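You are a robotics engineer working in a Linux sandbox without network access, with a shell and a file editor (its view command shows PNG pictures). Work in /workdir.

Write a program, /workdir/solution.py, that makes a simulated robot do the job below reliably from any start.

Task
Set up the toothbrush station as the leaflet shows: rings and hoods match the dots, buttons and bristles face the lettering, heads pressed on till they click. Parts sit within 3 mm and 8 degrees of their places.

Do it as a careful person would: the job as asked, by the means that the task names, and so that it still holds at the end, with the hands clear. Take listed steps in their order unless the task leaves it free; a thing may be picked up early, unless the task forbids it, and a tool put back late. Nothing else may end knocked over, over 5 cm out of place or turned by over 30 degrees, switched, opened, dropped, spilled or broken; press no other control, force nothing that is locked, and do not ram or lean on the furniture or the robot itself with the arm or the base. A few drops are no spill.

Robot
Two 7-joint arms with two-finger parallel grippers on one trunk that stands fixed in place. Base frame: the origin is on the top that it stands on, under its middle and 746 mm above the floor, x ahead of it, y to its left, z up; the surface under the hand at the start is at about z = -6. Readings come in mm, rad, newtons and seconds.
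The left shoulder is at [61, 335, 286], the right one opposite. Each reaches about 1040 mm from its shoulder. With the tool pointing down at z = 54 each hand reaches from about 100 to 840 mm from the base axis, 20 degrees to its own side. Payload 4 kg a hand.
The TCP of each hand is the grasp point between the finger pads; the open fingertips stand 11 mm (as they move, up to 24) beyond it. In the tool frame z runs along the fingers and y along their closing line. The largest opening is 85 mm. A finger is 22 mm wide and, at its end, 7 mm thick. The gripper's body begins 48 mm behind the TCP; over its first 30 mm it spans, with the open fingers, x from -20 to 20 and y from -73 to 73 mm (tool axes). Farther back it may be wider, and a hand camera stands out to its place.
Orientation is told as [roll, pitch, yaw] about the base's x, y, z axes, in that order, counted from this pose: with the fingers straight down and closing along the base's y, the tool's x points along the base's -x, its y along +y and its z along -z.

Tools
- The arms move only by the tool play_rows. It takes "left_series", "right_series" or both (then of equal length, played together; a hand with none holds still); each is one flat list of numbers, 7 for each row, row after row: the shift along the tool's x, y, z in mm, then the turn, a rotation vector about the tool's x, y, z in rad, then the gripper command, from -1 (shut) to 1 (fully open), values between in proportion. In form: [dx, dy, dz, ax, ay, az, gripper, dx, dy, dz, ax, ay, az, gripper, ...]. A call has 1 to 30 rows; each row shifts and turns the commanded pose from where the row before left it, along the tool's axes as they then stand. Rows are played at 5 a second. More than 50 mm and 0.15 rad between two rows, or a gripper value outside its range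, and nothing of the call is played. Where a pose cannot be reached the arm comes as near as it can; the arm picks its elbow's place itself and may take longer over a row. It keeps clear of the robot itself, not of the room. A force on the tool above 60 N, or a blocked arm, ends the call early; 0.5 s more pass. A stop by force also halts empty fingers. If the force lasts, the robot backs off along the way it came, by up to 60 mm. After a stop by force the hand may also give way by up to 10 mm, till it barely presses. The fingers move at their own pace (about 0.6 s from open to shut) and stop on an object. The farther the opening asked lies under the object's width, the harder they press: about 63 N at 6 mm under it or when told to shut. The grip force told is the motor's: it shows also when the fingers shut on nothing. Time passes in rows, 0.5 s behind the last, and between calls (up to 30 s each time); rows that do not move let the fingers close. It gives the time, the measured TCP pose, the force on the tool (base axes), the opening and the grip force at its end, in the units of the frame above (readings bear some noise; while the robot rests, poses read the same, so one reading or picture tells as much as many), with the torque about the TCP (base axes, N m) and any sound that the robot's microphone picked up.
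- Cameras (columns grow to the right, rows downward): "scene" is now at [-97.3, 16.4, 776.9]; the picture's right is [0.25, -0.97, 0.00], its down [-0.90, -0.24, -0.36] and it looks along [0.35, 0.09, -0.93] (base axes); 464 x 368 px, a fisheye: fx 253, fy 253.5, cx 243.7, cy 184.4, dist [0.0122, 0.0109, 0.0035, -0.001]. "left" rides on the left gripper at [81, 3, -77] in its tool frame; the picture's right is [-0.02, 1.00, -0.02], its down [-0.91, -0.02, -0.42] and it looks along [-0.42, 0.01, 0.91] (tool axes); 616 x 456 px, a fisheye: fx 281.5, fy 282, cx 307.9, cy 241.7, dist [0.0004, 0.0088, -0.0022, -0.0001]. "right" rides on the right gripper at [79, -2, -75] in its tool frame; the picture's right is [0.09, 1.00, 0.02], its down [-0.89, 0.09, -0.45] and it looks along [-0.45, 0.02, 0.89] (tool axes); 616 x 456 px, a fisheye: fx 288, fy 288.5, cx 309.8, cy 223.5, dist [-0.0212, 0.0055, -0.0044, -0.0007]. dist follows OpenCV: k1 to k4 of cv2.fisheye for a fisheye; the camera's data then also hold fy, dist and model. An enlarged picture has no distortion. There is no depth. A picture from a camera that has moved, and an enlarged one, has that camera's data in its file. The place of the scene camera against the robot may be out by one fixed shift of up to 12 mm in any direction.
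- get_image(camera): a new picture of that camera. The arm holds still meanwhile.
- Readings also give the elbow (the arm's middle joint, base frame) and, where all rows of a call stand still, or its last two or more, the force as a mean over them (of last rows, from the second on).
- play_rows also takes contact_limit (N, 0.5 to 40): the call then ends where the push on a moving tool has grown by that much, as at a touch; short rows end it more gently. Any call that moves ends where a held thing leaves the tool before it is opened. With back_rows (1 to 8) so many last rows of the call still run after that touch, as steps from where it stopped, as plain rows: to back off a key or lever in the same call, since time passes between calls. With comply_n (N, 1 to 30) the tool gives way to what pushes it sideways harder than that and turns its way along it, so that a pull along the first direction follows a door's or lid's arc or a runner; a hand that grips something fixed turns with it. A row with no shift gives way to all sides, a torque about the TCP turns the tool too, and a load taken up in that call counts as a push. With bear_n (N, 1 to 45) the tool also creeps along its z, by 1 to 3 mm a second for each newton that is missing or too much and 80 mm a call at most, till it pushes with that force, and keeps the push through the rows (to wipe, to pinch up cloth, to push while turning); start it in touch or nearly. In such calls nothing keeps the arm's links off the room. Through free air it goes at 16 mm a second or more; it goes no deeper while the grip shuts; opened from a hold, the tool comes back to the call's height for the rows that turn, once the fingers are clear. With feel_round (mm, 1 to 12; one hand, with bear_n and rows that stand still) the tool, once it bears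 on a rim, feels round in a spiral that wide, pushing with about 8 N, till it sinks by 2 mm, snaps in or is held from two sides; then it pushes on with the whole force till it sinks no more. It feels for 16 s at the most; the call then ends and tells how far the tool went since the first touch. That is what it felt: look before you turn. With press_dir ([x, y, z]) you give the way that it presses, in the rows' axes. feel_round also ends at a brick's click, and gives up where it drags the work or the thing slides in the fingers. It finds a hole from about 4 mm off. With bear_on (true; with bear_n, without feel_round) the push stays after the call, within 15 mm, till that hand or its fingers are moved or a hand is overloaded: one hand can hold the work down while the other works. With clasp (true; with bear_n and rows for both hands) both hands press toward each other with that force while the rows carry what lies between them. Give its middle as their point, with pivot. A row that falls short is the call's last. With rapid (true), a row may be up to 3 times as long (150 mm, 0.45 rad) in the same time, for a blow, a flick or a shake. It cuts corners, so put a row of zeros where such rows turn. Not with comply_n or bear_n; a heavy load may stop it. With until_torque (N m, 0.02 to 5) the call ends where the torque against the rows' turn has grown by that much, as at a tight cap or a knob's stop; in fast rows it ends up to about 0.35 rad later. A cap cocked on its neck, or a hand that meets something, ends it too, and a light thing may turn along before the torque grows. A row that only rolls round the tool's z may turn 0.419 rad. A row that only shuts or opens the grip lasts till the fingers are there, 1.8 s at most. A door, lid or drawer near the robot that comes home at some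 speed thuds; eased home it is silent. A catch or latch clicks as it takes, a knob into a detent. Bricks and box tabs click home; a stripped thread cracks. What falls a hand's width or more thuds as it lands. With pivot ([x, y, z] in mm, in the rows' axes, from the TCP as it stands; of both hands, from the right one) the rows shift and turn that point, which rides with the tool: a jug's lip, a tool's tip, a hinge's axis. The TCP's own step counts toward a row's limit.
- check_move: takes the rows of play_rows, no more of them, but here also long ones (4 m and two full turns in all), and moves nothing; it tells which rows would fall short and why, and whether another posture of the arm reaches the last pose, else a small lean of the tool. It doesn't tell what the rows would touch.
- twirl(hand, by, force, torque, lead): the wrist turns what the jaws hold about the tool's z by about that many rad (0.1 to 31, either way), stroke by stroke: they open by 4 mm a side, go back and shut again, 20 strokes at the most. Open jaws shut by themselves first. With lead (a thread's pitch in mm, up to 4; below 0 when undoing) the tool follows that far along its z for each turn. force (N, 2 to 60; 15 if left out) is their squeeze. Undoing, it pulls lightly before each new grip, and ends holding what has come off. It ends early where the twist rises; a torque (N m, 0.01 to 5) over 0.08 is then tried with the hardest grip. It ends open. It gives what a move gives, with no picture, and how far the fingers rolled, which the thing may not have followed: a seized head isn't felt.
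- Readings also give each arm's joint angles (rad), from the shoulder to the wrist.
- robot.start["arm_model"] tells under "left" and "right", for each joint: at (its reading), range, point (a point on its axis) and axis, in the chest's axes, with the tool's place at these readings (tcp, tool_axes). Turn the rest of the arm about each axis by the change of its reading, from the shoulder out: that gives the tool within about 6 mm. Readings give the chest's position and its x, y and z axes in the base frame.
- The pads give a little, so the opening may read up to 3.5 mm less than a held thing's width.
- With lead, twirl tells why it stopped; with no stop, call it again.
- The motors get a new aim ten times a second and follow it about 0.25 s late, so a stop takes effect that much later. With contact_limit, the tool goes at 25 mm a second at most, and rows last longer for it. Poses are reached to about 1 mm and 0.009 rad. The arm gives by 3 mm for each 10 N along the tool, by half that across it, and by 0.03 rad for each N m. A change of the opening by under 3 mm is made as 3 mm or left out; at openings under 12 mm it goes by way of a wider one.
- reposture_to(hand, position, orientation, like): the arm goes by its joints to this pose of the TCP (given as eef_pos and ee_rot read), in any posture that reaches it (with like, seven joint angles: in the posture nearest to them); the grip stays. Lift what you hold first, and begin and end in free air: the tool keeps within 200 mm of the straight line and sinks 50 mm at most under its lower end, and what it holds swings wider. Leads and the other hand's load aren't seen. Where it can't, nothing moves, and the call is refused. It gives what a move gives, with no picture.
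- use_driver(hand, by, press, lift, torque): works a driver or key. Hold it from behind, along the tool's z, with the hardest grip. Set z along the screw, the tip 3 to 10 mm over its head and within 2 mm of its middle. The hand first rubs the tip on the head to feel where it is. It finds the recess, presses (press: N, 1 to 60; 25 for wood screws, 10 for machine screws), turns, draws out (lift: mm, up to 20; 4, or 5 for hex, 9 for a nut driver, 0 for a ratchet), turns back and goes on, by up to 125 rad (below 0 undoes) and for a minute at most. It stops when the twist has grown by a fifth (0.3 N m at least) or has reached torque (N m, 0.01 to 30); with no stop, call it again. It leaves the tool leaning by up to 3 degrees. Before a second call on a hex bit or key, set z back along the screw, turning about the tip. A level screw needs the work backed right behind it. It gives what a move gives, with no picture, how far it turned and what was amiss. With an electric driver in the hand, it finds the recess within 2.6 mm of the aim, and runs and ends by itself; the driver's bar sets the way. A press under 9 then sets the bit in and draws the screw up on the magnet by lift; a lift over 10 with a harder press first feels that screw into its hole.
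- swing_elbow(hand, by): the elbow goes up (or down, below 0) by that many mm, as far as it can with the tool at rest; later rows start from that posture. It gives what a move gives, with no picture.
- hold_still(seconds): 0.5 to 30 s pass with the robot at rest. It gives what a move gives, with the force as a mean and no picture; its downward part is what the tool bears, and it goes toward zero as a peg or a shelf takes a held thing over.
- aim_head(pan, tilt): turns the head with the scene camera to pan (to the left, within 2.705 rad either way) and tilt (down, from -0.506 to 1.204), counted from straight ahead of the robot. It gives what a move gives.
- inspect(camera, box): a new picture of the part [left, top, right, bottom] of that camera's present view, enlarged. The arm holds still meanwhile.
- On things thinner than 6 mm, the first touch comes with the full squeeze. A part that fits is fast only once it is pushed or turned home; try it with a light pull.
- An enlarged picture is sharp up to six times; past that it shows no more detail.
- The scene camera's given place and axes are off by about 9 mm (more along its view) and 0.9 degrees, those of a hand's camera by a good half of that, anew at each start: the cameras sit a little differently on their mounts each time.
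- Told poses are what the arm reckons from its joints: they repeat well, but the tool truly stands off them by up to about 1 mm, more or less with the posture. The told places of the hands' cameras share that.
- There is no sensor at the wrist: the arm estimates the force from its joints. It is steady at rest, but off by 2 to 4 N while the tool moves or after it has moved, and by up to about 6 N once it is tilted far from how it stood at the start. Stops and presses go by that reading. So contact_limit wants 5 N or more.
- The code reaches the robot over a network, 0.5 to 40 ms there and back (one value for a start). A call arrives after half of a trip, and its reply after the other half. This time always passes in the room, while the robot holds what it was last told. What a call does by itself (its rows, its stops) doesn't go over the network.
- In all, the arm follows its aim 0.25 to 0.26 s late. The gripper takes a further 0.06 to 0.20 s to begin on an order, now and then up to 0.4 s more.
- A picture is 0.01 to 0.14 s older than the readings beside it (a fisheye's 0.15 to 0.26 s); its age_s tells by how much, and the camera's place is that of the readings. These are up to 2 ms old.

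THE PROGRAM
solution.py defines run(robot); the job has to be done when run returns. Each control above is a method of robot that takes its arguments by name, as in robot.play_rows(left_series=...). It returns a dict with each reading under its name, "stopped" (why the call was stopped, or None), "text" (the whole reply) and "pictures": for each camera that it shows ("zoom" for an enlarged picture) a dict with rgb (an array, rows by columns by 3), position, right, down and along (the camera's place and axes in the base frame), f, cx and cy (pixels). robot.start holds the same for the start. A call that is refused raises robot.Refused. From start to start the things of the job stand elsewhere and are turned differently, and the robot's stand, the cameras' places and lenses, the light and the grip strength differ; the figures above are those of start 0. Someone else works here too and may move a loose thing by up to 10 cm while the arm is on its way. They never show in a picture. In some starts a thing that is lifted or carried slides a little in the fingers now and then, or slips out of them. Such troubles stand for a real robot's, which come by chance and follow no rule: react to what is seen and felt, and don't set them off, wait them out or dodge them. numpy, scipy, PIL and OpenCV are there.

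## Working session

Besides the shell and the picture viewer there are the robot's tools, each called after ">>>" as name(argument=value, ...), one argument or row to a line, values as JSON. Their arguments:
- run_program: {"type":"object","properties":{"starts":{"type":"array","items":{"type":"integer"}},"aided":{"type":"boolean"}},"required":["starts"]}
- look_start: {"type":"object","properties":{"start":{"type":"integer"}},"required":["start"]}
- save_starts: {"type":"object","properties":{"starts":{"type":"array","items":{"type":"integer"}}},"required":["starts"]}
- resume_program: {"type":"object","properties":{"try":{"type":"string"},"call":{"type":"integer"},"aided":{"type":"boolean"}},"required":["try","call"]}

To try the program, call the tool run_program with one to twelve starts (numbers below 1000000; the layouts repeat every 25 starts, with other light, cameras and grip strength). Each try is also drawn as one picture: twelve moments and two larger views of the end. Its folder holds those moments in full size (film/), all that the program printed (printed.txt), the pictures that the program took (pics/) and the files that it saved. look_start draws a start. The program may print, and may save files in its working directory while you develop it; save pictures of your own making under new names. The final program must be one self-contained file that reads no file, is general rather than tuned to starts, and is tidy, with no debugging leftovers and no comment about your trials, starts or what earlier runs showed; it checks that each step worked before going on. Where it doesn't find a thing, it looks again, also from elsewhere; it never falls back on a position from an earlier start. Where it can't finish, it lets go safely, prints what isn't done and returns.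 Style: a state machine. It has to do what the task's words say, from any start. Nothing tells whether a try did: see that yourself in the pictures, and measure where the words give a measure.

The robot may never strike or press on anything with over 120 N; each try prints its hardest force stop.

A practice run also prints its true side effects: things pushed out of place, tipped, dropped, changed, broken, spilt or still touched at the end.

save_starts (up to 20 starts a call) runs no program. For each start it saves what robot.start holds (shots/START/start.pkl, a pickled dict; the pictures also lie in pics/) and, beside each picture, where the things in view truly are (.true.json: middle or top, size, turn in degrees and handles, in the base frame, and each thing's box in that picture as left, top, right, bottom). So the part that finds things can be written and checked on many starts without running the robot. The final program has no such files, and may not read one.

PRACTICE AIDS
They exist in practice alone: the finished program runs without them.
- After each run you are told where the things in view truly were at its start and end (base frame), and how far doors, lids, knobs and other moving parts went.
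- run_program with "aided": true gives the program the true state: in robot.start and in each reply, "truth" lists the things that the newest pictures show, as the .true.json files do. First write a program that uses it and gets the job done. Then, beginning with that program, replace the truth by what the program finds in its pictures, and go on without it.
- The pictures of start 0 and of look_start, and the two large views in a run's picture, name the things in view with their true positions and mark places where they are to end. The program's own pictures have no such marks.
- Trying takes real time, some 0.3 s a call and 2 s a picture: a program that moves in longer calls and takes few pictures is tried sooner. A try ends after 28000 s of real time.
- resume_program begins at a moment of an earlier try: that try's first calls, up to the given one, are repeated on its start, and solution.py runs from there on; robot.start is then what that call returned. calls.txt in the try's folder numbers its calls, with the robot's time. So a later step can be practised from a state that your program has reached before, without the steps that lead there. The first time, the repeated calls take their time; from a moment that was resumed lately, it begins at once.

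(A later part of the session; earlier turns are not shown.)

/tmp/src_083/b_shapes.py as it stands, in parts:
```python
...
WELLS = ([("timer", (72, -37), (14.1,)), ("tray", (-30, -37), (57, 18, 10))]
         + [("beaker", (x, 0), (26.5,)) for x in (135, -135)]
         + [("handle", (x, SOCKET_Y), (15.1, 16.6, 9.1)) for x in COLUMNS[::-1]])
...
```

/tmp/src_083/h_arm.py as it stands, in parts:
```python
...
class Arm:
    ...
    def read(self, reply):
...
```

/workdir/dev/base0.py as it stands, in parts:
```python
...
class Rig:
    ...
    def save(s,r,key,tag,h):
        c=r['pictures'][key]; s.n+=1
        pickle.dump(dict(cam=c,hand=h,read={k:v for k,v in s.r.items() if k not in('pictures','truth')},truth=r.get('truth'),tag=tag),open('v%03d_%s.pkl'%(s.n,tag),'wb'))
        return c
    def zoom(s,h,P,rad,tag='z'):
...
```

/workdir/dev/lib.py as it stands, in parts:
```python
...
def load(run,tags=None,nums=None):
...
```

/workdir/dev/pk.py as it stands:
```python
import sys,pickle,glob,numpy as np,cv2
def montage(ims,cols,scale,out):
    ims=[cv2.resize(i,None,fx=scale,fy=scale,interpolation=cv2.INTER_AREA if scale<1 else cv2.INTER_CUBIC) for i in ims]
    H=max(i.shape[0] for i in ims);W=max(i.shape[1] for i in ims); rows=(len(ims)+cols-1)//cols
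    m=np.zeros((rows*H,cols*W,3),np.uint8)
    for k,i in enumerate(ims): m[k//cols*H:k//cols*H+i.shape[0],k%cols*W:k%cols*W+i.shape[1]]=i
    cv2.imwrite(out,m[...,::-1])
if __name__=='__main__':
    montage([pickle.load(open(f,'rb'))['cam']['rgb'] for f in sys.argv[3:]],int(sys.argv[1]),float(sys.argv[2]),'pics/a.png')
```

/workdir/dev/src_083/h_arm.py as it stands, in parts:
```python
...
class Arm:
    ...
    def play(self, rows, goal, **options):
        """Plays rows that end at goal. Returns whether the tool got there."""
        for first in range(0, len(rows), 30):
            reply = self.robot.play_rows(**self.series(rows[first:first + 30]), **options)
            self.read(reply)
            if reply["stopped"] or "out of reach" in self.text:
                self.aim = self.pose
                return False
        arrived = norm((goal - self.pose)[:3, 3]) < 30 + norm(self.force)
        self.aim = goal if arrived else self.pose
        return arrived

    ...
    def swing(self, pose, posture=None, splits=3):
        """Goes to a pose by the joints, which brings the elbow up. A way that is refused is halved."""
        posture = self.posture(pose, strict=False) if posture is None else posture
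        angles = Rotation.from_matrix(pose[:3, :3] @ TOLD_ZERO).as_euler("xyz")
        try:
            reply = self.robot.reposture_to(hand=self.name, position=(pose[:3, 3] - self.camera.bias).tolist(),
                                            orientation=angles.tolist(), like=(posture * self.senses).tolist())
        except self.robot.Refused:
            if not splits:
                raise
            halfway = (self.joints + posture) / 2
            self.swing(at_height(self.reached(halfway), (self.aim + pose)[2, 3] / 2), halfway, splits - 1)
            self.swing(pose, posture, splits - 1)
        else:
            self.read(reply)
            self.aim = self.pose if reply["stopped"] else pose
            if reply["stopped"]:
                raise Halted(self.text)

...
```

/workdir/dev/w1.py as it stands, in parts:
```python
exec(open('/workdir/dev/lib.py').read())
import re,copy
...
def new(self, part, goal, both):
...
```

>>> run_program(
  starts=[343,344,345,346,347,349,351,353,412,437],
)

```text
start 343: the program ran to its end; ended at 1255 s after 802 calls; force stops 0; side effects: none; picture: runs/086_start343/film.png
truly, at the start (base frame, mm): toothbrush handle middle [103.0, 214.0, 76.0], turned -92.0 degrees; red ring middle [385.0, -83.0, -1.0], turned 9.0 degrees; red hood middle [429.0, -510.0, 3.0], turned 10.0 degrees; toothbrush handle middle [104.0, 161.0, 76.0], turned 105.0 degrees; yellow ring middle [273.0, -393.0, 8.0], turned -174.0 degrees; yellow hood middle [482.0, -461.0, 8.0], turned -17.0 degrees; toothbrush handle middle [105.0, 108.0, 78.0], turned 168.0 degrees; green ring middle [217.0, -594.0, -1.0], turned 129.0 degrees; green hood middle [169.0, -215.0, 8.0], turned -178.0 degrees; toothbrush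 handle middle [106.0, 55.0, 76.0], turned -120.0 degrees; blue ring middle [298.0, -561.0, -1.0], turned 98.0 degrees; blue hood middle [166.0, -386.0, 8.0], turned 48.0 degrees; rinsing beaker middle [330.0, 134.0, 31.0], turned -158.0 degrees; rinsing beaker middle [166.0, -103.0, 31.0], turned -9.0 degrees; floss tray middle [496.0, -377.0, 10.0], turned 20.0 degrees; sand timer middle [159.0, 294.0, 28.0], turned -151.0 degrees
truly, at the end (base frame, mm): toothbrush handle middle [306.0, -89.0, 82.0], turned -85.0 degrees; red ring middle [302.0, -41.0, 131.0], turned 14.0 degrees; red hood middle [298.0, -43.0, 198.0], turned -85.0 degrees; toothbrush handle middle [302.0, -42.0, 82.0], turned -86.0 degrees; yellow ring middle [306.0, -89.0, 131.0], turned -49.0 degrees; yellow hood middle [302.0, -89.0, 198.0], turned 96.0 degrees; toothbrush handle middle [311.0, -135.0, 82.0], turned -86.0 degrees; green ring middle [310.0, -135.0, 131.0], turned -101.0 degrees; green hood middle [307.0, -136.0, 198.0], turned 95.0 degrees; toothbrush handle middle [315.0, -182.0, 82.0], turned -84.0 degrees; blue ring middle [315.0, -182.0, 131.0], turned -137.0 degrees; blue hood middle [312.0, -183.0, 199.0], turned 95.0 degrees; rinsing beaker middle [271.0, 12.0, 43.0], turned 178.0 degrees; rinsing beaker middle [294.0, -241.0, 43.0], turned -4.0 degrees; floss tray middle [245.0, -89.0, 22.0], turned 95.0 degrees; sand timer middle [254.0, -185.0, 40.0], turned -85.0 degrees
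The toothbrush station is set up.

start 344: the program ran to its end; ended at 1388 s after 895 calls; force stops 0; side effects: none; picture: runs/086_start344/film.png
truly, at the start (base frame, mm): toothbrush handle middle [221.0, 339.0, 84.0], turned 31.0 degrees; red ring middle [404.0, -151.0, 2.0], turned 127.0 degrees; red hood middle [509.0, -447.0, 12.0], turned 39.0 degrees; toothbrush handle middle [237.0, 288.0, 80.0], turned -129.0 degrees; yellow hood middle [504.0, -393.0, 12.0], turned -67.0 degrees; toothbrush handle middle [254.0, 238.0, 80.0], turned -69.0 degrees; green ring middle [90.0, -431.0, 2.0], turned 85.0 degrees; green hood middle [196.0, -137.0, 12.0], turned 5.0 degrees; toothbrush handle middle [270.0, 187.0, 80.0], turned 137.0 degrees; blue ring middle [263.0, -397.0, 12.0], turned -56.0 degrees; blue hood middle [146.0, -390.0, 12.0], turned -162.0 degrees; rinsing beaker middle [376.0, 260.0, 35.0], turned 93.0 degrees; rinsing beaker middle [66.0, 185.0, 35.0], turned 100.0 degrees; floss tray middle [443.0, -357.0, 14.0], turned 109.0 degrees; sand timer middle [152.0, 158.0, 32.0], turned 145.0 degrees; brush head middle [373.0, -370.0, 45.0], turned -80.0 degrees
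truly, at the end (base frame, mm): toothbrush handle middle [322.0, -49.0, 86.0], turned -84.0 degrees; red ring middle [322.0, -48.0, 135.0], turned 81.0 degrees; red hood middle [318.0, -48.0, 202.0], turned 97.0 degrees; toothbrush handle middle [328.0, -96.0, 86.0], turned -85.0 degrees; yellow ring middle [328.0, -96.0, 135.0], turned 37.0 degrees; yellow hood middle [324.0, -96.0, 202.0], turned 97.0 degrees; toothbrush handle middle [333.0, -142.0, 86.0], turned -84.0 degrees; green ring middle [334.0, -142.0, 135.0], turned -115.0 degrees; green hood middle [329.0, -144.0, 202.0], turned -84.0 degrees; toothbrush handle middle [339.0, -190.0, 86.0], turned -85.0 degrees; blue ring middle [339.0, -190.0, 135.0], turned 22.0 degrees; blue hood middle [335.0, -191.0, 202.0], turned 97.0 degrees; rinsing beaker middle [319.0, -249.0, 46.0], turned -36.0 degrees; rinsing beaker middle [290.0, 4.0, 46.0], turned -4.0 degrees; floss tray middle [266.0, -99.0, 25.0], turned -84.0 degrees; sand timer middle [277.0, -195.0, 43.0], turned -119.0 degrees
The toothbrush station is set up.

start 345: the program ran to its end; ended at 1328 s after 861 calls; force stops 0; side effects: none; picture: runs/086_start345/film.png
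truly, at the start (base frame, mm): toothbrush handle middle [248.0, 380.0, 82.0], turned -52.0 degrees; red ring middle [484.0, -243.0, 0.0], turned 60.0 degrees; red hood middle [335.0, -391.0, 20.0], turned 135.0 degrees; toothbrush handle middle [254.0, 325.0, 82.0], turned -66.0 degrees; yellow ring middle [356.0, -342.0, 10.0], turned 179.0 degrees; yellow hood middle [401.0, -283.0, 20.0], turned -79.0 degrees; toothbrush handle middle [261.0, 269.0, 82.0], turned -175.0 degrees; green ring middle [399.0, -359.0, 10.0], turned -169.0 degrees; green hood middle [267.0, -454.0, 10.0], turned 98.0 degrees; toothbrush handle middle [267.0, 214.0, 82.0], turned 20.0 degrees; blue ring middle [433.0, -149.0, 0.0], turned -124.0 degrees; blue hood middle [205.0, -406.0, 10.0], turned 59.0 degrees; rinsing beaker middle [366.0, 359.0, 35.0], turned -24.0 degrees; rinsing beaker middle [181.0, 223.0, 35.0], turned -158.0 degrees; floss tray middle [552.0, -356.0, 13.0], turned 16.0 degrees; sand timer middle [86.0, 22.0, 32.0], turned 137.0 degrees
truly, at the end (base frame, mm): toothbrush handle middle [330.0, -23.0, 88.0], turned -86.0 degrees; red ring middle [321.0, 76.0, 140.0], turned -160.0 degrees; red hood middle [317.0, 77.0, 211.0], turned -85.0 degrees; toothbrush handle middle [325.0, 26.0, 88.0], turned -86.0 degrees; yellow ring middle [325.0, 26.0, 140.0], turned -161.0 degrees; yellow hood middle [321.0, 26.0, 211.0], turned -85.0 degrees; toothbrush handle middle [321.0, 76.0, 88.0], turned -85.0 degrees; green ring middle [330.0, -24.0, 140.0], turned 0.0 degrees; green hood middle [326.0, -23.0, 211.0], turned -85.0 degrees; toothbrush handle middle [334.0, -72.0, 88.0], turned -86.0 degrees; blue ring middle [334.0, -72.0, 140.0], turned -29.0 degrees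; blue hood middle [328.0, -72.0, 211.0], turned -85.0 degrees; rinsing beaker middle [311.0, -135.0, 47.0], turned -79.0 degrees; rinsing beaker middle [288.0, 134.0, 47.0], turned 160.0 degrees; floss tray middle [261.0, 27.0, 25.0], turned 95.0 degrees; sand timer middle [268.0, -75.0, 44.0], turned -173.0 degrees
The toothbrush station is set up.

start 346: the program ran to its end; ended at 1487 s after 951 calls; force stops 0; side effects: none; picture: runs/086_start346/film.png
truly, at the start (base frame, mm): toothbrush handle middle [342.0, 485.0, 83.0], turned 177.0 degrees; red ring middle [240.0, -484.0, -2.0], turned -29.0 degrees; red hood middle [111.0, -111.0, 9.0], turned 5.0 degrees; toothbrush handle middle [334.0, 427.0, 87.0], turned 137.0 degrees; yellow ring middle [434.0, -33.0, -2.0], turned 25.0 degrees; yellow hood middle [180.0, -442.0, 9.0], turned 88.0 degrees; toothbrush handle middle [327.0, 370.0, 83.0], turned 114.0 degrees; green ring middle [320.0, -431.0, -2.0], turned -127.0 degrees; green hood middle [93.0, -189.0, 9.0], turned 138.0 degrees; toothbrush handle middle [319.0, 312.0, 83.0], turned -66.0 degrees; blue ring middle [414.0, -81.0, -2.0], turned 47.0 degrees; blue hood middle [183.0, -11.0, 9.0], turned 16.0 degrees; rinsing beaker middle [426.0, 382.0, 34.0], turned 119.0 degrees; rinsing beaker middle [628.0, 266.0, 34.0], turned -171.0 degrees; floss tray middle [420.0, -294.0, 11.0], turned -69.0 degrees; sand timer middle [376.0, 274.0, 31.0], turned -24.0 degrees
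truly, at the end (base frame, mm): toothbrush handle middle [357.0, 94.0, 90.0], turned -105.0 degrees; red ring middle [358.0, 95.0, 143.0], turned 136.0 degrees; red hood middle [353.0, 95.0, 217.0], turned -105.0 degrees; toothbrush handle middle [319.0, -55.0, 90.0], turned -105.0 degrees; yellow ring middle [345.0, 44.0, 143.0], turned 11.0 degrees; yellow hood middle [341.0, 46.0, 217.0], turned -105.0 degrees; toothbrush handle middle [345.0, 45.0, 90.0], turned -104.0 degrees; green ring middle [332.0, -6.0, 143.0], turned -66.0 degrees; green hood middle [328.0, -4.0, 217.0], turned -105.0 degrees; toothbrush handle middle [332.0, -6.0, 90.0], turned -105.0 degrees; blue ring middle [319.0, -55.0, 143.0], turned 62.0 degrees; blue hood middle [315.0, -54.0, 217.0], turned 76.0 degrees; rinsing beaker middle [275.0, -109.0, 47.0], turned 44.0 degrees; rinsing beaker middle [345.0, 161.0, 47.0], turned 70.0 degrees; floss tray middle [281.0, 66.0, 24.0], turned 76.0 degrees; sand timer middle [254.0, -35.0, 43.0], turned -83.0 degrees
The toothbrush station is set up.

start 347: the program ran to its end; ended at 1586 s after 972 calls; force stops 0; side effects: none; picture: runs/086_start347/film.png
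truly, at the start (base frame, mm): toothbrush handle middle [180.0, 648.0, 82.0], turned -137.0 degrees; red ring middle [166.0, -74.0, 8.0], turned -158.0 degrees; red hood middle [132.0, 65.0, 8.0], turned 84.0 degrees; toothbrush handle middle [217.0, 605.0, 82.0], turned 28.0 degrees; yellow ring middle [383.0, -240.0, -2.0], turned -168.0 degrees; yellow hood middle [430.0, -216.0, 8.0], turned 161.0 degrees; toothbrush handle middle [255.0, 561.0, 82.0], turned -108.0 degrees; green ring middle [604.0, -94.0, -2.0], turned 65.0 degrees; green hood middle [116.0, 221.0, 8.0], turned 135.0 degrees; toothbrush handle middle [292.0, 517.0, 82.0], turned 103.0 degrees; blue ring middle [420.0, 48.0, -2.0], turned -49.0 degrees; blue hood middle [380.0, 96.0, 8.0], turned -31.0 degrees; rinsing beaker middle [13.0, 648.0, 34.0], turned 137.0 degrees; rinsing beaker middle [-1.0, 523.0, 34.0], turned -128.0 degrees; floss tray middle [399.0, -69.0, 11.0], turned -104.0 degrees; sand timer middle [114.0, 268.0, 30.0], turned 173.0 degrees
truly, at the end (base frame, mm): toothbrush handle middle [296.0, 247.0, 88.0], turned -84.0 degrees; red ring middle [291.0, 298.0, 141.0], turned -136.0 degrees; red hood middle [287.0, 297.0, 214.0], turned 96.0 degrees; toothbrush handle middle [291.0, 298.0, 88.0], turned -83.0 degrees; yellow ring middle [296.0, 247.0, 141.0], turned 124.0 degrees; yellow hood middle [291.0, 246.0, 214.0], turned 97.0 degrees; toothbrush handle middle [307.0, 145.0, 88.0], turned -83.0 degrees; green ring middle [300.0, 196.0, 141.0], turned 86.0 degrees; green hood middle [297.0, 196.0, 214.0], turned -83.0 degrees; toothbrush handle middle [301.0, 196.0, 88.0], turned -84.0 degrees; blue ring middle [307.0, 145.0, 141.0], turned -73.0 degrees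; blue hood middle [302.0, 145.0, 214.0], turned -84.0 degrees; rinsing beaker middle [285.0, 82.0, 46.0], turned -21.0 degrees; rinsing beaker middle [256.0, 355.0, 46.0], turned 134.0 degrees; floss tray middle [229.0, 245.0, 23.0], turned 97.0 degrees; sand timer middle [241.0, 142.0, 43.0], turned -91.0 degrees
The toothbrush station is set up.

start 349: the program ran to its end; ended at 1240 s after 831 calls; force stops 0; side effects: none; picture: runs/086_start349/film.png
truly, at the start (base frame, mm): toothbrush handle middle [301.0, 488.0, 79.0], turned -129.0 degrees; red ring middle [536.0, -280.0, -2.0], turned 44.0 degrees; red hood middle [261.0, -370.0, 8.0], turned 19.0 degrees; toothbrush handle middle [296.0, 436.0, 74.0], turned 79.0 degrees; yellow ring middle [198.0, 60.0, -2.0], turned 34.0 degrees; yellow hood middle [214.0, -264.0, 18.0], turned -177.0 degrees; toothbrush handle middle [290.0, 385.0, 74.0], turned -80.0 degrees; green ring middle [141.0, 76.0, -2.0], turned -60.0 degrees; green hood middle [213.0, -397.0, 8.0], turned -37.0 degrees; toothbrush handle middle [285.0, 333.0, 74.0], turned 6.0 degrees; blue ring middle [458.0, -179.0, -2.0], turned 84.0 degrees; blue hood middle [167.0, -169.0, 8.0], turned 82.0 degrees; rinsing beaker middle [455.0, 312.0, 31.0], turned 18.0 degrees; rinsing beaker middle [506.0, 433.0, 31.0], turned 158.0 degrees; floss tray middle [391.0, -275.0, 10.0], turned 156.0 degrees; sand timer middle [238.0, 177.0, 28.0], turned 49.0 degrees
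truly, at the end (base frame, mm): toothbrush handle middle [366.0, 16.0, 80.0], turned -110.0 degrees; red ring middle [397.0, 104.0, 128.0], turned 101.0 degrees; red hood middle [393.0, 106.0, 194.0], turned -110.0 degrees; toothbrush handle middle [381.0, 60.0, 80.0], turned -110.0 degrees; yellow ring middle [381.0, 60.0, 128.0], turned 10.0 degrees; yellow hood middle [377.0, 61.0, 194.0], turned 70.0 degrees; toothbrush handle middle [397.0, 104.0, 80.0], turned -110.0 degrees; green ring middle [366.0, 16.0, 128.0], turned -79.0 degrees; green hood middle [362.0, 18.0, 194.0], turned -109.0 degrees; toothbrush handle middle [350.0, -26.0, 80.0], turned -110.0 degrees; blue ring middle [351.0, -26.0, 128.0], turned -177.0 degrees; blue hood middle [346.0, -24.0, 194.0], turned -109.0 degrees; rinsing beaker middle [308.0, -70.0, 42.0], turned -41.0 degrees; rinsing beaker middle [392.0, 165.0, 42.0], turned 123.0 degrees; floss tray middle [326.0, 85.0, 21.0], turned -110.0 degrees; sand timer middle [295.0, -5.0, 39.0], turned 44.0 degrees
The toothbrush station is set up.

start 351: the program ran to its end; ended at 1443 s after 843 calls; force stops 0; side effects: none; picture: runs/086_start351/film.png
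truly, at the start (base frame, mm): toothbrush handle middle [320.0, 260.0, 85.0], turned 82.0 degrees; red ring middle [362.0, -560.0, 2.0], turned -165.0 degrees; red hood middle [388.0, -364.0, 12.0], turned 164.0 degrees; toothbrush handle middle [312.0, 204.0, 85.0], turned 28.0 degrees; yellow hood middle [151.0, -524.0, 23.0], turned -131.0 degrees; toothbrush handle middle [305.0, 148.0, 85.0], turned -5.0 degrees; green hood middle [389.0, -228.0, 12.0], turned -145.0 degrees; toothbrush handle middle [297.0, 92.0, 85.0], turned 82.0 degrees; blue ring middle [394.0, -425.0, 2.0], turned -150.0 degrees; blue hood middle [199.0, -358.0, 12.0], turned 49.0 degrees; rinsing beaker middle [437.0, 271.0, 37.0], turned -148.0 degrees; rinsing beaker middle [390.0, 73.0, 37.0], turned -105.0 degrees; floss tray middle [409.0, -485.0, 15.0], turned -158.0 degrees; sand timer middle [411.0, 176.0, 34.0], turned -159.0 degrees; brush head middle [277.0, -417.0, 47.0], turned -78.0 degrees; brush head middle [270.0, -446.0, 47.0], turned -102.0 degrees
truly, at the end (base frame, mm): toothbrush handle middle [308.0, -135.0, 91.0], turned -99.0 degrees; red ring middle [316.0, -85.0, 143.0], turned -84.0 degrees; red hood middle [312.0, -84.0, 215.0], turned 81.0 degrees; toothbrush handle middle [316.0, -85.0, 91.0], turned -99.0 degrees; yellow ring middle [308.0, -135.0, 143.0], turned 36.0 degrees; yellow hood middle [304.0, -133.0, 214.0], turned -98.0 degrees; toothbrush handle middle [293.0, -234.0, 91.0], turned -100.0 degrees; green ring middle [301.0, -184.0, 143.0], turned 154.0 degrees; green hood middle [297.0, -184.0, 214.0], turned -98.0 degrees; toothbrush handle middle [301.0, -184.0, 91.0], turned -99.0 degrees; blue ring middle [293.0, -234.0, 143.0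], turned -100.0 degrees; blue hood middle [289.0, -233.0, 214.0], turned 81.0 degrees; rinsing beaker middle [298.0, -21.0, 49.0], turned 174.0 degrees; rinsing beaker middle [257.0, -289.0, 49.0], turned -8.0 degrees; floss tray middle [244.0, -119.0, 27.0], turned -99.0 degrees; sand timer middle [229.0, -221.0, 46.0], turned 178.0 degrees
The toothbrush station is set up.

start 353: the program ran to its end; ended at 1392 s after 875 calls; force stops 0; side effects: none; picture: runs/086_start353/film.png
truly, at the start (base frame, mm): toothbrush handle middle [270.0, 347.0, 78.0], turned 2.0 degrees; red ring middle [385.0, -374.0, 2.0], turned -33.0 degrees; red hood middle [125.0, -417.0, 11.0], turned -162.0 degrees; toothbrush handle middle [261.0, 296.0, 78.0], turned -14.0 degrees; yellow ring middle [405.0, -512.0, 2.0], turned -131.0 degrees; yellow hood middle [241.0, -332.0, 21.0], turned -86.0 degrees; toothbrush handle middle [252.0, 244.0, 78.0], turned -177.0 degrees; green ring middle [515.0, -394.0, 2.0], turned 11.0 degrees; green hood middle [108.0, -139.0, 11.0], turned 119.0 degrees; toothbrush handle middle [242.0, 193.0, 78.0], turned -19.0 degrees; blue ring middle [323.0, -556.0, 2.0], turned 160.0 degrees; blue hood middle [377.0, -324.0, 11.0], turned -83.0 degrees; rinsing beaker middle [103.0, 224.0, 34.0], turned 131.0 degrees; rinsing beaker middle [351.0, 235.0, 34.0], turned -23.0 degrees; floss tray middle [11.0, -199.0, 14.0], turned -109.0 degrees; sand timer middle [456.0, 294.0, 31.0], turned -102.0 degrees
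truly, at the end (base frame, mm): toothbrush handle middle [307.0, 6.0, 84.0], turned -99.0 degrees; red ring middle [306.0, 6.0, 132.0], turned 23.0 degrees; red hood middle [303.0, 8.0, 198.0], turned -99.0 degrees; toothbrush handle middle [299.0, -38.0, 84.0], turned -99.0 degrees; yellow ring middle [299.0, -38.0, 132.0], turned -51.0 degrees; yellow hood middle [295.0, -37.0, 199.0], turned 81.0 degrees; toothbrush handle middle [292.0, -85.0, 84.0], turned -99.0 degrees; green ring middle [292.0, -85.0, 132.0], turned 77.0 degrees; green hood middle [289.0, -84.0, 198.0], turned -99.0 degrees; toothbrush handle middle [284.0, -131.0, 84.0], turned -100.0 degrees; blue ring middle [284.0, -130.0, 132.0], turned -103.0 degrees; blue hood middle [280.0, -129.0, 198.0], turned 81.0 degrees; rinsing beaker middle [290.0, 66.0, 45.0], turned -104.0 degrees; rinsing beaker middle [250.0, -181.0, 45.0], turned -77.0 degrees; floss tray middle [241.0, -24.0, 25.0], turned 81.0 degrees; sand timer middle [225.0, -118.0, 42.0], turned -171.0 degrees
The toothbrush station is set up.

start 412: the program ran to its end; ended at 1351 s after 889 calls; force stops 0; side effects: none; picture: runs/086_start412/film.png
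truly, at the start (base frame, mm): toothbrush handle middle [230.0, 492.0, 83.0], turned 90.0 degrees; red ring middle [568.0, -167.0, -2.0], turned 98.0 degrees; red hood middle [165.0, 16.0, 8.0], turned 50.0 degrees; toothbrush handle middle [250.0, 437.0, 83.0], turned 55.0 degrees; yellow ring middle [223.0, -312.0, -2.0], turned -38.0 degrees; yellow hood middle [488.0, -165.0, 8.0], turned 105.0 degrees; toothbrush handle middle [270.0, 383.0, 83.0], turned -63.0 degrees; green ring middle [176.0, -321.0, -2.0], turned -63.0 degrees; green hood middle [175.0, -222.0, 8.0], turned -167.0 degrees; toothbrush handle middle [290.0, 328.0, 83.0], turned 53.0 degrees; blue ring middle [409.0, 43.0, -2.0], turned 127.0 degrees; blue hood middle [155.0, -64.0, 8.0], turned -99.0 degrees; rinsing beaker middle [406.0, 374.0, 34.0], turned 20.0 degrees; rinsing beaker middle [503.0, 476.0, 34.0], turned 159.0 degrees; floss tray middle [518.0, -253.0, 11.0], turned -60.0 degrees; sand timer middle [137.0, 430.0, 31.0], turned -119.0 degrees
truly, at the end (base frame, mm): toothbrush handle middle [330.0, 104.0, 89.0], turned -94.0 degrees; red ring middle [333.0, 156.0, 143.0], turned -175.0 degrees; red hood middle [328.0, 155.0, 217.0], turned 86.0 degrees; toothbrush handle middle [333.0, 155.0, 89.0], turned -94.0 degrees; yellow ring middle [330.0, 104.0, 143.0], turned -103.0 degrees; yellow hood middle [325.0, 104.0, 217.0], turned 86.0 degrees; toothbrush handle middle [326.0, 52.0, 89.0], turned -93.0 degrees; green ring middle [327.0, 52.0, 143.0], turned -139.0 degrees; green hood middle [321.0, 53.0, 217.0], turned -94.0 degrees; toothbrush handle middle [322.0, 0.0, 89.0], turned -94.0 degrees; blue ring middle [322.0, 1.0, 143.0], turned 160.0 degrees;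 blue hood middle [318.0, 0.0, 217.0], turned -94.0 degrees; rinsing beaker middle [289.0, -59.0, 46.0], turned -58.0 degrees; rinsing beaker middle [309.0, 220.0, 46.0], turned 126.0 degrees; floss tray middle [263.0, 115.0, 23.0], turned 86.0 degrees; sand timer middle [256.0, 8.0, 43.0], turned 147.0 degrees
The toothbrush station is set up.

start 437: the program ran to its end; ended at 1365 s after 901 calls; force stops 0; side effects: none; picture: runs/086_start437/film.png
truly, at the start (base frame, mm): toothbrush handle middle [230.0, 492.0, 83.0], turned 90.0 degrees; red ring middle [568.0, -167.0, -2.0], turned 98.0 degrees; red hood middle [165.0, 16.0, 8.0], turned 50.0 degrees; toothbrush handle middle [250.0, 437.0, 83.0], turned 55.0 degrees; yellow ring middle [223.0, -312.0, -2.0], turned -38.0 degrees; yellow hood middle [488.0, -165.0, 8.0], turned 105.0 degrees; toothbrush handle middle [270.0, 383.0, 83.0], turned -63.0 degrees; green ring middle [176.0, -321.0, -2.0], turned -63.0 degrees; green hood middle [175.0, -222.0, 8.0], turned -167.0 degrees; toothbrush handle middle [290.0, 328.0, 83.0], turned 53.0 degrees; blue ring middle [409.0, 43.0, -2.0], turned 127.0 degrees; blue hood middle [155.0, -64.0, 8.0], turned -99.0 degrees; rinsing beaker middle [406.0, 374.0, 34.0], turned 20.0 degrees; rinsing beaker middle [503.0, 476.0, 34.0], turned 159.0 degrees; floss tray middle [518.0, -253.0, 11.0], turned -60.0 degrees; sand timer middle [137.0, 430.0, 31.0], turned -119.0 degrees
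truly, at the end (base frame, mm): toothbrush handle middle [326.0, 52.0, 89.0], turned -95.0 degrees; red ring middle [334.0, 155.0, 143.0], turned -174.0 degrees; red hood middle [330.0, 155.0, 217.0], turned 86.0 degrees; toothbrush handle middle [334.0, 155.0, 89.0], turned -94.0 degrees; yellow ring middle [329.0, 104.0, 143.0], turned -91.0 degrees; yellow hood middle [325.0, 104.0, 217.0], turned 86.0 degrees; toothbrush handle middle [329.0, 104.0, 89.0], turned -96.0 degrees; green ring middle [327.0, 51.0, 143.0], turned -126.0 degrees; green hood middle [322.0, 53.0, 217.0], turned -94.0 degrees; toothbrush handle middle [322.0, 1.0, 89.0], turned -94.0 degrees; blue ring middle [322.0, 1.0, 143.0], turned 152.0 degrees; blue hood middle [318.0, 0.0, 217.0], turned -94.0 degrees; rinsing beaker middle [289.0, -59.0, 46.0], turned -59.0 degrees; rinsing beaker middle [309.0, 220.0, 46.0], turned 125.0 degrees; floss tray middle [263.0, 115.0, 23.0], turned 86.0 degrees; sand timer middle [255.0, 9.0, 43.0], turned 147.0 degrees
The toothbrush station is set up.
```

```bash
cd /workdir; cmp solution.py dev/final_086.py && cmp solution.py runs/086_start343/solution.py && echo SAME; cat dev/chk.py | head -40; ls runs/086_start343/film; python - <<'EOF'
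import glob
from PIL import Image, ImageDraw
import numpy as np
S=[343,344,345,346,347,349,351,353,412,437]
m=Image.new('RGB',(1200,1184))
for k,s in enumerate(S):
    fs=sorted(glob.glob(f'runs/086_start{s}/pics/*zoom.png'),key=lambda f:int(f.split('/')[-1].split('_')[0]))
    a=np.array(Image.open(fs[-1]).convert('RGB')).astype(float); a=np.clip(a*230/np.percentile(a,99),0,255).astype('uint8')
    im=Image.fromarray(a).rotate(180).resize((400,296),Image.LANCZOS); ImageDraw.Draw(im).text((4,4),str(s),fill=(255,255,0))
    m.paste(im,(400*(k%3),296*(k//3)))
m.save('pics/a.png')
EOF
```

```text
SAME
# close views of the end state: after heads (bristles, buttons) and after hoods
from t19 import *
from PIL import Image
import re
ims=[]
for d in sorted(glob.glob('/workdir/runs/%s_*'%sys.argv[1])):
    run=d.split('/')[-1]; log=open(d+'/log.txt').read(); j=first(run); S=j.scene.station
    n=[int(x) for x in re.findall(r'look #(\d+) INSPECT head',log)][-1]
    v=load(run,nums=[n])[0]
    P=S.point(corners((-110,110),(-50,25),(30,215)))
    ims.append(draw(v,[],crop=P,size=400,text=run))
    print(run,'clicks',len(re.findall(r'press head.*clicks [1-9]',log)),'order',' '.join(k for k,_ in itertools.groupby(m.split()[-1] for m in re.findall(r'== #\d+ ([a-z ]+?)  (?:left|right)',log))))
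ims+=[ims[0]*0]*(-len(ims)%3)
Image.fromarray(np.vstack([np.hstack(ims[i:i+3]) for i in range(0,len(ims),3)])).save('/tmp/a.png')
00_0s.png
01_48s.png
02_91s.png
03_122s.png
04_204s.png
05_293s.png
06_417s.png
07_581s.png
08_796s.png
09_935s.png
10_1099s.png
11_1255s.png
```

View /workdir/pics/a.png

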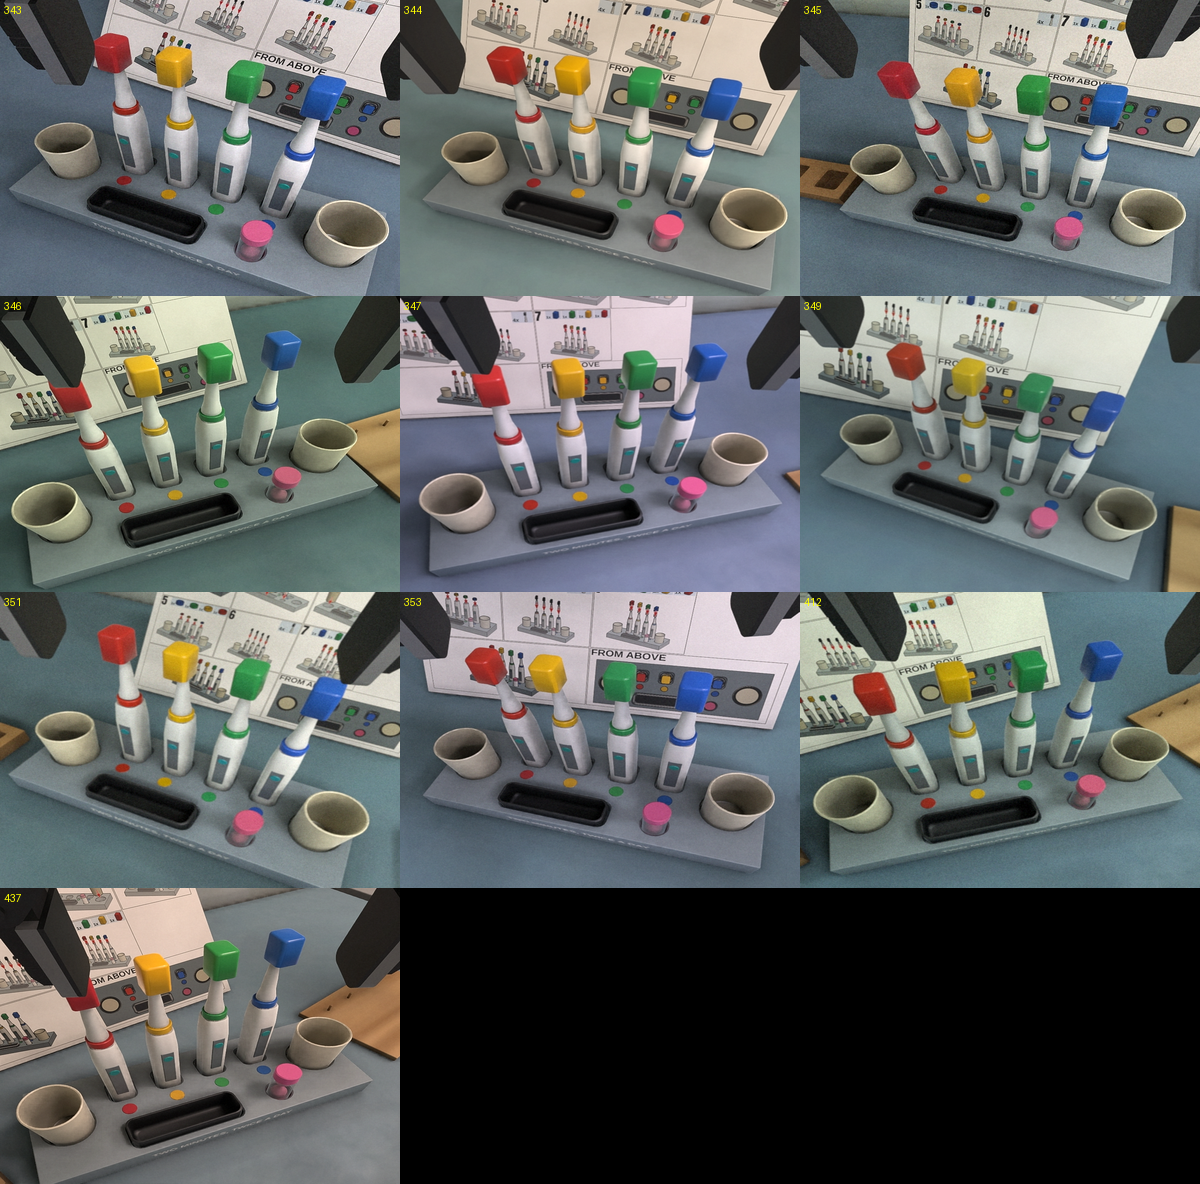

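```bash
cd /workdir && cat > dev/m86.py <<'EOF'
exec(open('/workdir/dev/lib.py').read())
import json
# true end poses: handles left->right (x,y,yaw), beakers left/right, tray (x,y,yaw), timer, hoods left->right (x,y,yaw)
E={343:([(302,-42,-86),(306,-89,-85),(311,-135,-86),(315,-182,-84)],[(271,12),(294,-241)],(245,-89,95),(254,-185),[(298,-43,-85),(302,-89,96),(307,-136,95),(312,-183,95)]),
344:([(322,-49,-84),(328,-96,-85),(333,-142,-84),(339,-190,-85)],[(290,4),(319,-249)],(266,-99,-84),(277,-195),[(318,-48,97),(324,-96,97),(329,-144,-84),(335,-191,97)]),
345:([(321,76,-85),(325,26,-86),(330,-23,-86),(334,-72,-86)],[(288,134),(311,-135)],(261,27,95),(268,-75),[(317,77,-85),(321,26,-85),(326,-23,-85),(328,-72,-85)]),
346:([(357,94,-105),(345,45,-104),(332,-6,-105),(319,-55,-105)],[(345,161),(275,-109)],(281,66,76),(254,-35),[(353,95,-105),(341,46,-105),(328,-4,-105),(315,-54,76)]),
347:([(291,298,-83),(296,247,-84),(301,196,-84),(307,145,-83)],[(256,355),(285,82)],(229,245,97),(241,142),[(287,297,96),(291,246,97),(297,196,-83),(302,145,-84)]),
349:([(397,104,-110),(381,60,-110),(366,16,-110),(350,-26,-110)],[(392,165),(308,-70)],(326,85,-110),(295,-5),[(393,106,-110),(377,61,70),(362,18,-109),(346,-24,-109)]),
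351:([(316,-85,-99),(308,-135,-99),(301,-184,-99),(293,-234,-100)],[(298,-21),(257,-289)],(244,-119,-99),(229,-221),[(312,-84,81),(304,-133,-98),(297,-184,-98),(289,-233,81)]),
353:([(307,6,-99),(299,-38,-99),(292,-85,-99),(284,-131,-100)],[(290,66),(250,-181)],(241,-24,81),(225,-118),[(303,8,-99),(295,-37,81),(289,-84,-99),(280,-129,81)]),
412:([(333,155,-94),(330,104,-94),(326,52,-93),(322,0,-94)],[(309,220),(289,-59)],(263,115,86),(256,8),[(328,155,86),(325,104,86),(321,53,-94),(318,0,-94)]),
437:([(334,155,-94),(329,104,-96),(326,52,-95),(322,1,-94)],[(309,220),(289,-59)],(263,115,86),(255,9),[(330,155,86),(325,104,86),(322,53,-94),(318,0,-94)])}
W=lambda k:sorted(at for kind,at,_ in WELLS if kind==k)
M=np.array(W('handle')+W('beaker')+W('tray')+W('timer')+[(x,y-4.25) for x,y in W('handle')]); m=M@[1,1j]
for s,(H,B,T,Ti,Ho) in E.items():
    p=np.array([h[:2] for h in H]+B+[T[:2],Ti]+[h[:2] for h in Ho])@[1,1j]
    A=np.c_[m,np.ones(len(m))]; c=np.linalg.lstsq(A[:8],p[:8],rcond=None)[0]; y=np.degrees(np.angle(c[0]))
    print(s,'max off %.1f mm'%abs(A@c-p).max(),'max turn %.1f'%max([abs((h[2]-y+180)%360-180) for h in H]+[abs((h[2]-y+90)%180-90) for h in Ho+[T]]),end=' | ')
    C=[l.split()[-1] for l in open(f'/workdir/runs/086_start{s}/calls.txt')]
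    t=''.join({'inspect':'I','play_rows':'.','reposture_to':'R'}.get(c,'?') for c in C)
    fs=sorted(glob.glob(f'/workdir/runs/086_start{s}/pics/*zoom.json'),key=lambda f:int(f.split('/')[-1].split('_')[0]))
    ns=[int(f.split('/')[-1].split('_')[0]) for f in fs]; out=[]
    for n,f in zip(ns,fs):
        if n<110 or n-1 in ns: continue
        J=json.load(open(f)); out.append((n,'A' if n+1 in ns else 'S' if J['position'][2]>330 and J['f']>0 else 'o'))
    print(' '.join(('%s%s'%(k*len(g),'@%d'%g[0][0] if k=='S' and len(g)>=3 else '')) for k,g in ((k,list(g)) for k,g in itertools.groupby(out,key=lambda o:o[1]))).replace(' ',''))
EOF
python dev/m86.py
```

```text
343 max off 1.1 mm max turn 1.2 | SooSoSooAoooAooooAoooAooooSSSSSS@256ooAAASSSSSS@310ooAASSSSS@356ooAASSSS@398ooAAAoooAAAoooAAAoooAAAoSSooAoooAoooAoooAoooooAoooAoooAoooAoSSooAoooAoooAoooAoooASSS@844
344 max off 1.6 mm max turn 1.7 | SooSoSooAoooAoooAoooooAoooAooooSSSSSSS@286ooAAASSSSSSS@345ooAASSSSSSS@402ooASSSSSSS@450ooASSSSS@498ooAAAoooAAAoooAAAoooAAAoSSooAoooAoooAoooAoSSooAoooAoooAoooAoooAoSSooAoooASooAoooAoSS
345 max off 1.8 mm max turn 0.8 | SSoSSooooAoooAoooooAoooAoooSSSSSSS@253ooAASSSSSSS@306ooAAASSSSSSS@362ooAASSSSSSS@414ooAAAoooAAAoooAAAoooAAAoSSooSSSS@561ooAoooAoooAoooAoSSooASooASooASooASSS@768ooAoooAoooSSSS@831ooSSSS@854ooASooASSS@904
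346 max off 0.9 mm max turn 0.5 | SooSoooooAoooAooooooAoooAoooSSSSSSS@259ooAAASSSSSSS@314ooASSSSSS@358ooAASSSSSSSS@406ooAAASSSSSSSS@466ooAAASSSSSSS@523ooAAAoooAAAoooAAAoooAAAoSSSSSSSSSS@654oooSSooAoooAoooAoooAoSSooASooASooAoooAoSSooASooAoooAoooAoSS
347 max off 0.9 mm max turn 0.9 | ooSooooAoooAooooAoooAooSSSSSSSS@239ooAAASSSSSSSS@300ooAASSSSSSSS@352ooAAASSSSSSSS@411ooAAAoooAAAoooAAAoooAASSSS@538ooooooAoooooooooooAoSooAoooAoooAoooAoooAoSooASooASooAoooASooAoooASSS@925ooASooAoooAoooASSS@1017
349 max off 1.7 mm max turn 0.6 | SSoSSS@124oSooAoooAooooSSSS@205ooAoooAoooSSSSSSSS@272ooAASSSSSSSS@327ooASSSSSSSS@375ooAAASSSSSSSS@434ooAAAoooAAAoooAAAoooAAAoSSooAoooAoooAoooAoSSooAoooAoooAoooAoSSooAoooAoooAoooAoSS
351 max off 0.9 mm max turn 1.3 | SooSoSooAoooAooooSSSS@209ooAoooAooooSSSSSSSS@287ooAAAAASSSSSSSS@359ooAAAoooAAAoooAAAoooAAAoSSS@497ooAoooAoooAoooAoSSooASooASooAoSSSS@686ooASooAoooAoooASSS@803ooAoooASooAoooASSS@887
353 max off 1.4 mm max turn 0.7 | SSoSSooooAoooAoooAoooooAoooAooooSSSSSSS@293ooAASSSSSSS@345ooASSSSSSS@391ooAASSSSSSS@441ooAAAoooAAAAoooAAAoooAAAooSSooAoooAoooAoooAoSSoSSSS@687ooAoooAoooAoooAoooAoSSooAoooASooAoooAoSS
412 max off 1.5 mm max turn 1.1 | SoSSS@122oSooAoooAoooAoooooAoooAoooSSSSSSSS@275ooAAAAASSSSSSSS@348ooAASSSSSSSS@404ooAAAAASSSSSSSS@477ooAAAoooAAAoooAAAoooAAAoSSooAoooAoooAoooAoSSooASooASooASooASSS@843ooASooAoooASooASSS@932
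437 max off 1.3 mm max turn 1.8 | SoSSoooooAoooAoooAoooooAoooAoooSSSSSS@272ooAASSSSSS@320ooAAAASSSSSSS@378ooAAAAAAAAAAASSSSSSS@490ooAAAoooAAAoooAAAoooAAAoSSooAoooAoooAoooAoSSooASooASooASooASSS@854ooASooAoooASooASSS@944
```

```bash
cd /workdir && python - <<'EOF'
import glob,json
from PIL import Image, ImageDraw
import numpy as np
def nums(s): return sorted(int(f.split('/')[-1].split('_')[0]) for f in glob.glob(f'runs/086_start{s}/pics/*zoom.png'))
def pic(s,n,size):
    a=np.array(Image.open(f'runs/086_start{s}/pics/{n:03d}_zoom.png').convert('RGB')).astype(float); a=np.clip(a*220/np.percentile(a,99.5),0,255).astype('uint8')
    im=Image.fromarray(a).rotate(180).resize(size,Image.LANCZOS); ImageDraw.Draw(im).text((4,4),f'{s} #{n}',fill=(255,0,0)); return im
C=[(345,561),(345,831),(345,854),(346,654),(347,538),(349,205),(351,209),(351,686),(353,687),(349,124),(412,122)]
m=Image.new('RGB',(1200,148*6))
for k,(s,n) in enumerate(C):
    N=nums(s); i=N.index(n); print(s,n,N[i-4:i+11] if s==346 else N[i-4:i+6])
    for c,j in enumerate((i-1,i+1+2*(s==346),i+5+6*(s==346))): m.paste(pic(s,N[j],(200,148)),(600*(k%2)+200*c,148*(k//2)))
m.save('pics/a.png')
# the latest front view taken before the first hood is fetched
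m=Image.new('RGB',(1200,1184))
for k,s in enumerate([343,344,345,346,347,349,351,353,412,437]):
    N=nums(s); A=[n for n in N if n+1 in N]
    cand=[n for n in N if A[-5]+1<n<A[-4] and json.load(open(f'runs/086_start{s}/pics/{n:03d}_zoom.json'))['position'][2]>330]
    m.paste(pic(s,cand[-1],(400,296)),(400*(k%3),296*(k//3)))
m.save('pics/b.png')
EOF
```

```text
345 561 [547, 550, 556, 558, 561, 564, 568, 572, 574, 577]
345 831 [813, 818, 822, 824, 831, 835, 840, 843, 845, 847]
345 854 [840, 843, 845, 847, 854, 858, 862, 865, 867, 869]
346 654 [639, 643, 644, 649, 654, 658, 664, 667, 670, 673, 677, 680, 685, 689, 693]
347 538 [525, 526, 528, 529, 538, 542, 546, 549, 556, 559]
349 205 [188, 192, 196, 202, 205, 210, 214, 218, 221, 223]
351 209 [189, 193, 197, 202, 209, 213, 216, 220, 226, 228]
351 686 [669, 677, 678, 683, 686, 690, 694, 698, 701, 703]
353 687 [671, 675, 678, 682, 687, 691, 695, 699, 703, 705]
349 124 [108, 113, 116, 120, 124, 132, 135, 140, 144, 151]
412 122 [108, 109, 114, 118, 122, 130, 135, 139, 144, 151]Traceback (most recent call last):
  File "<stdin>", line 19, in <module>
IndexError: list index out of range
```

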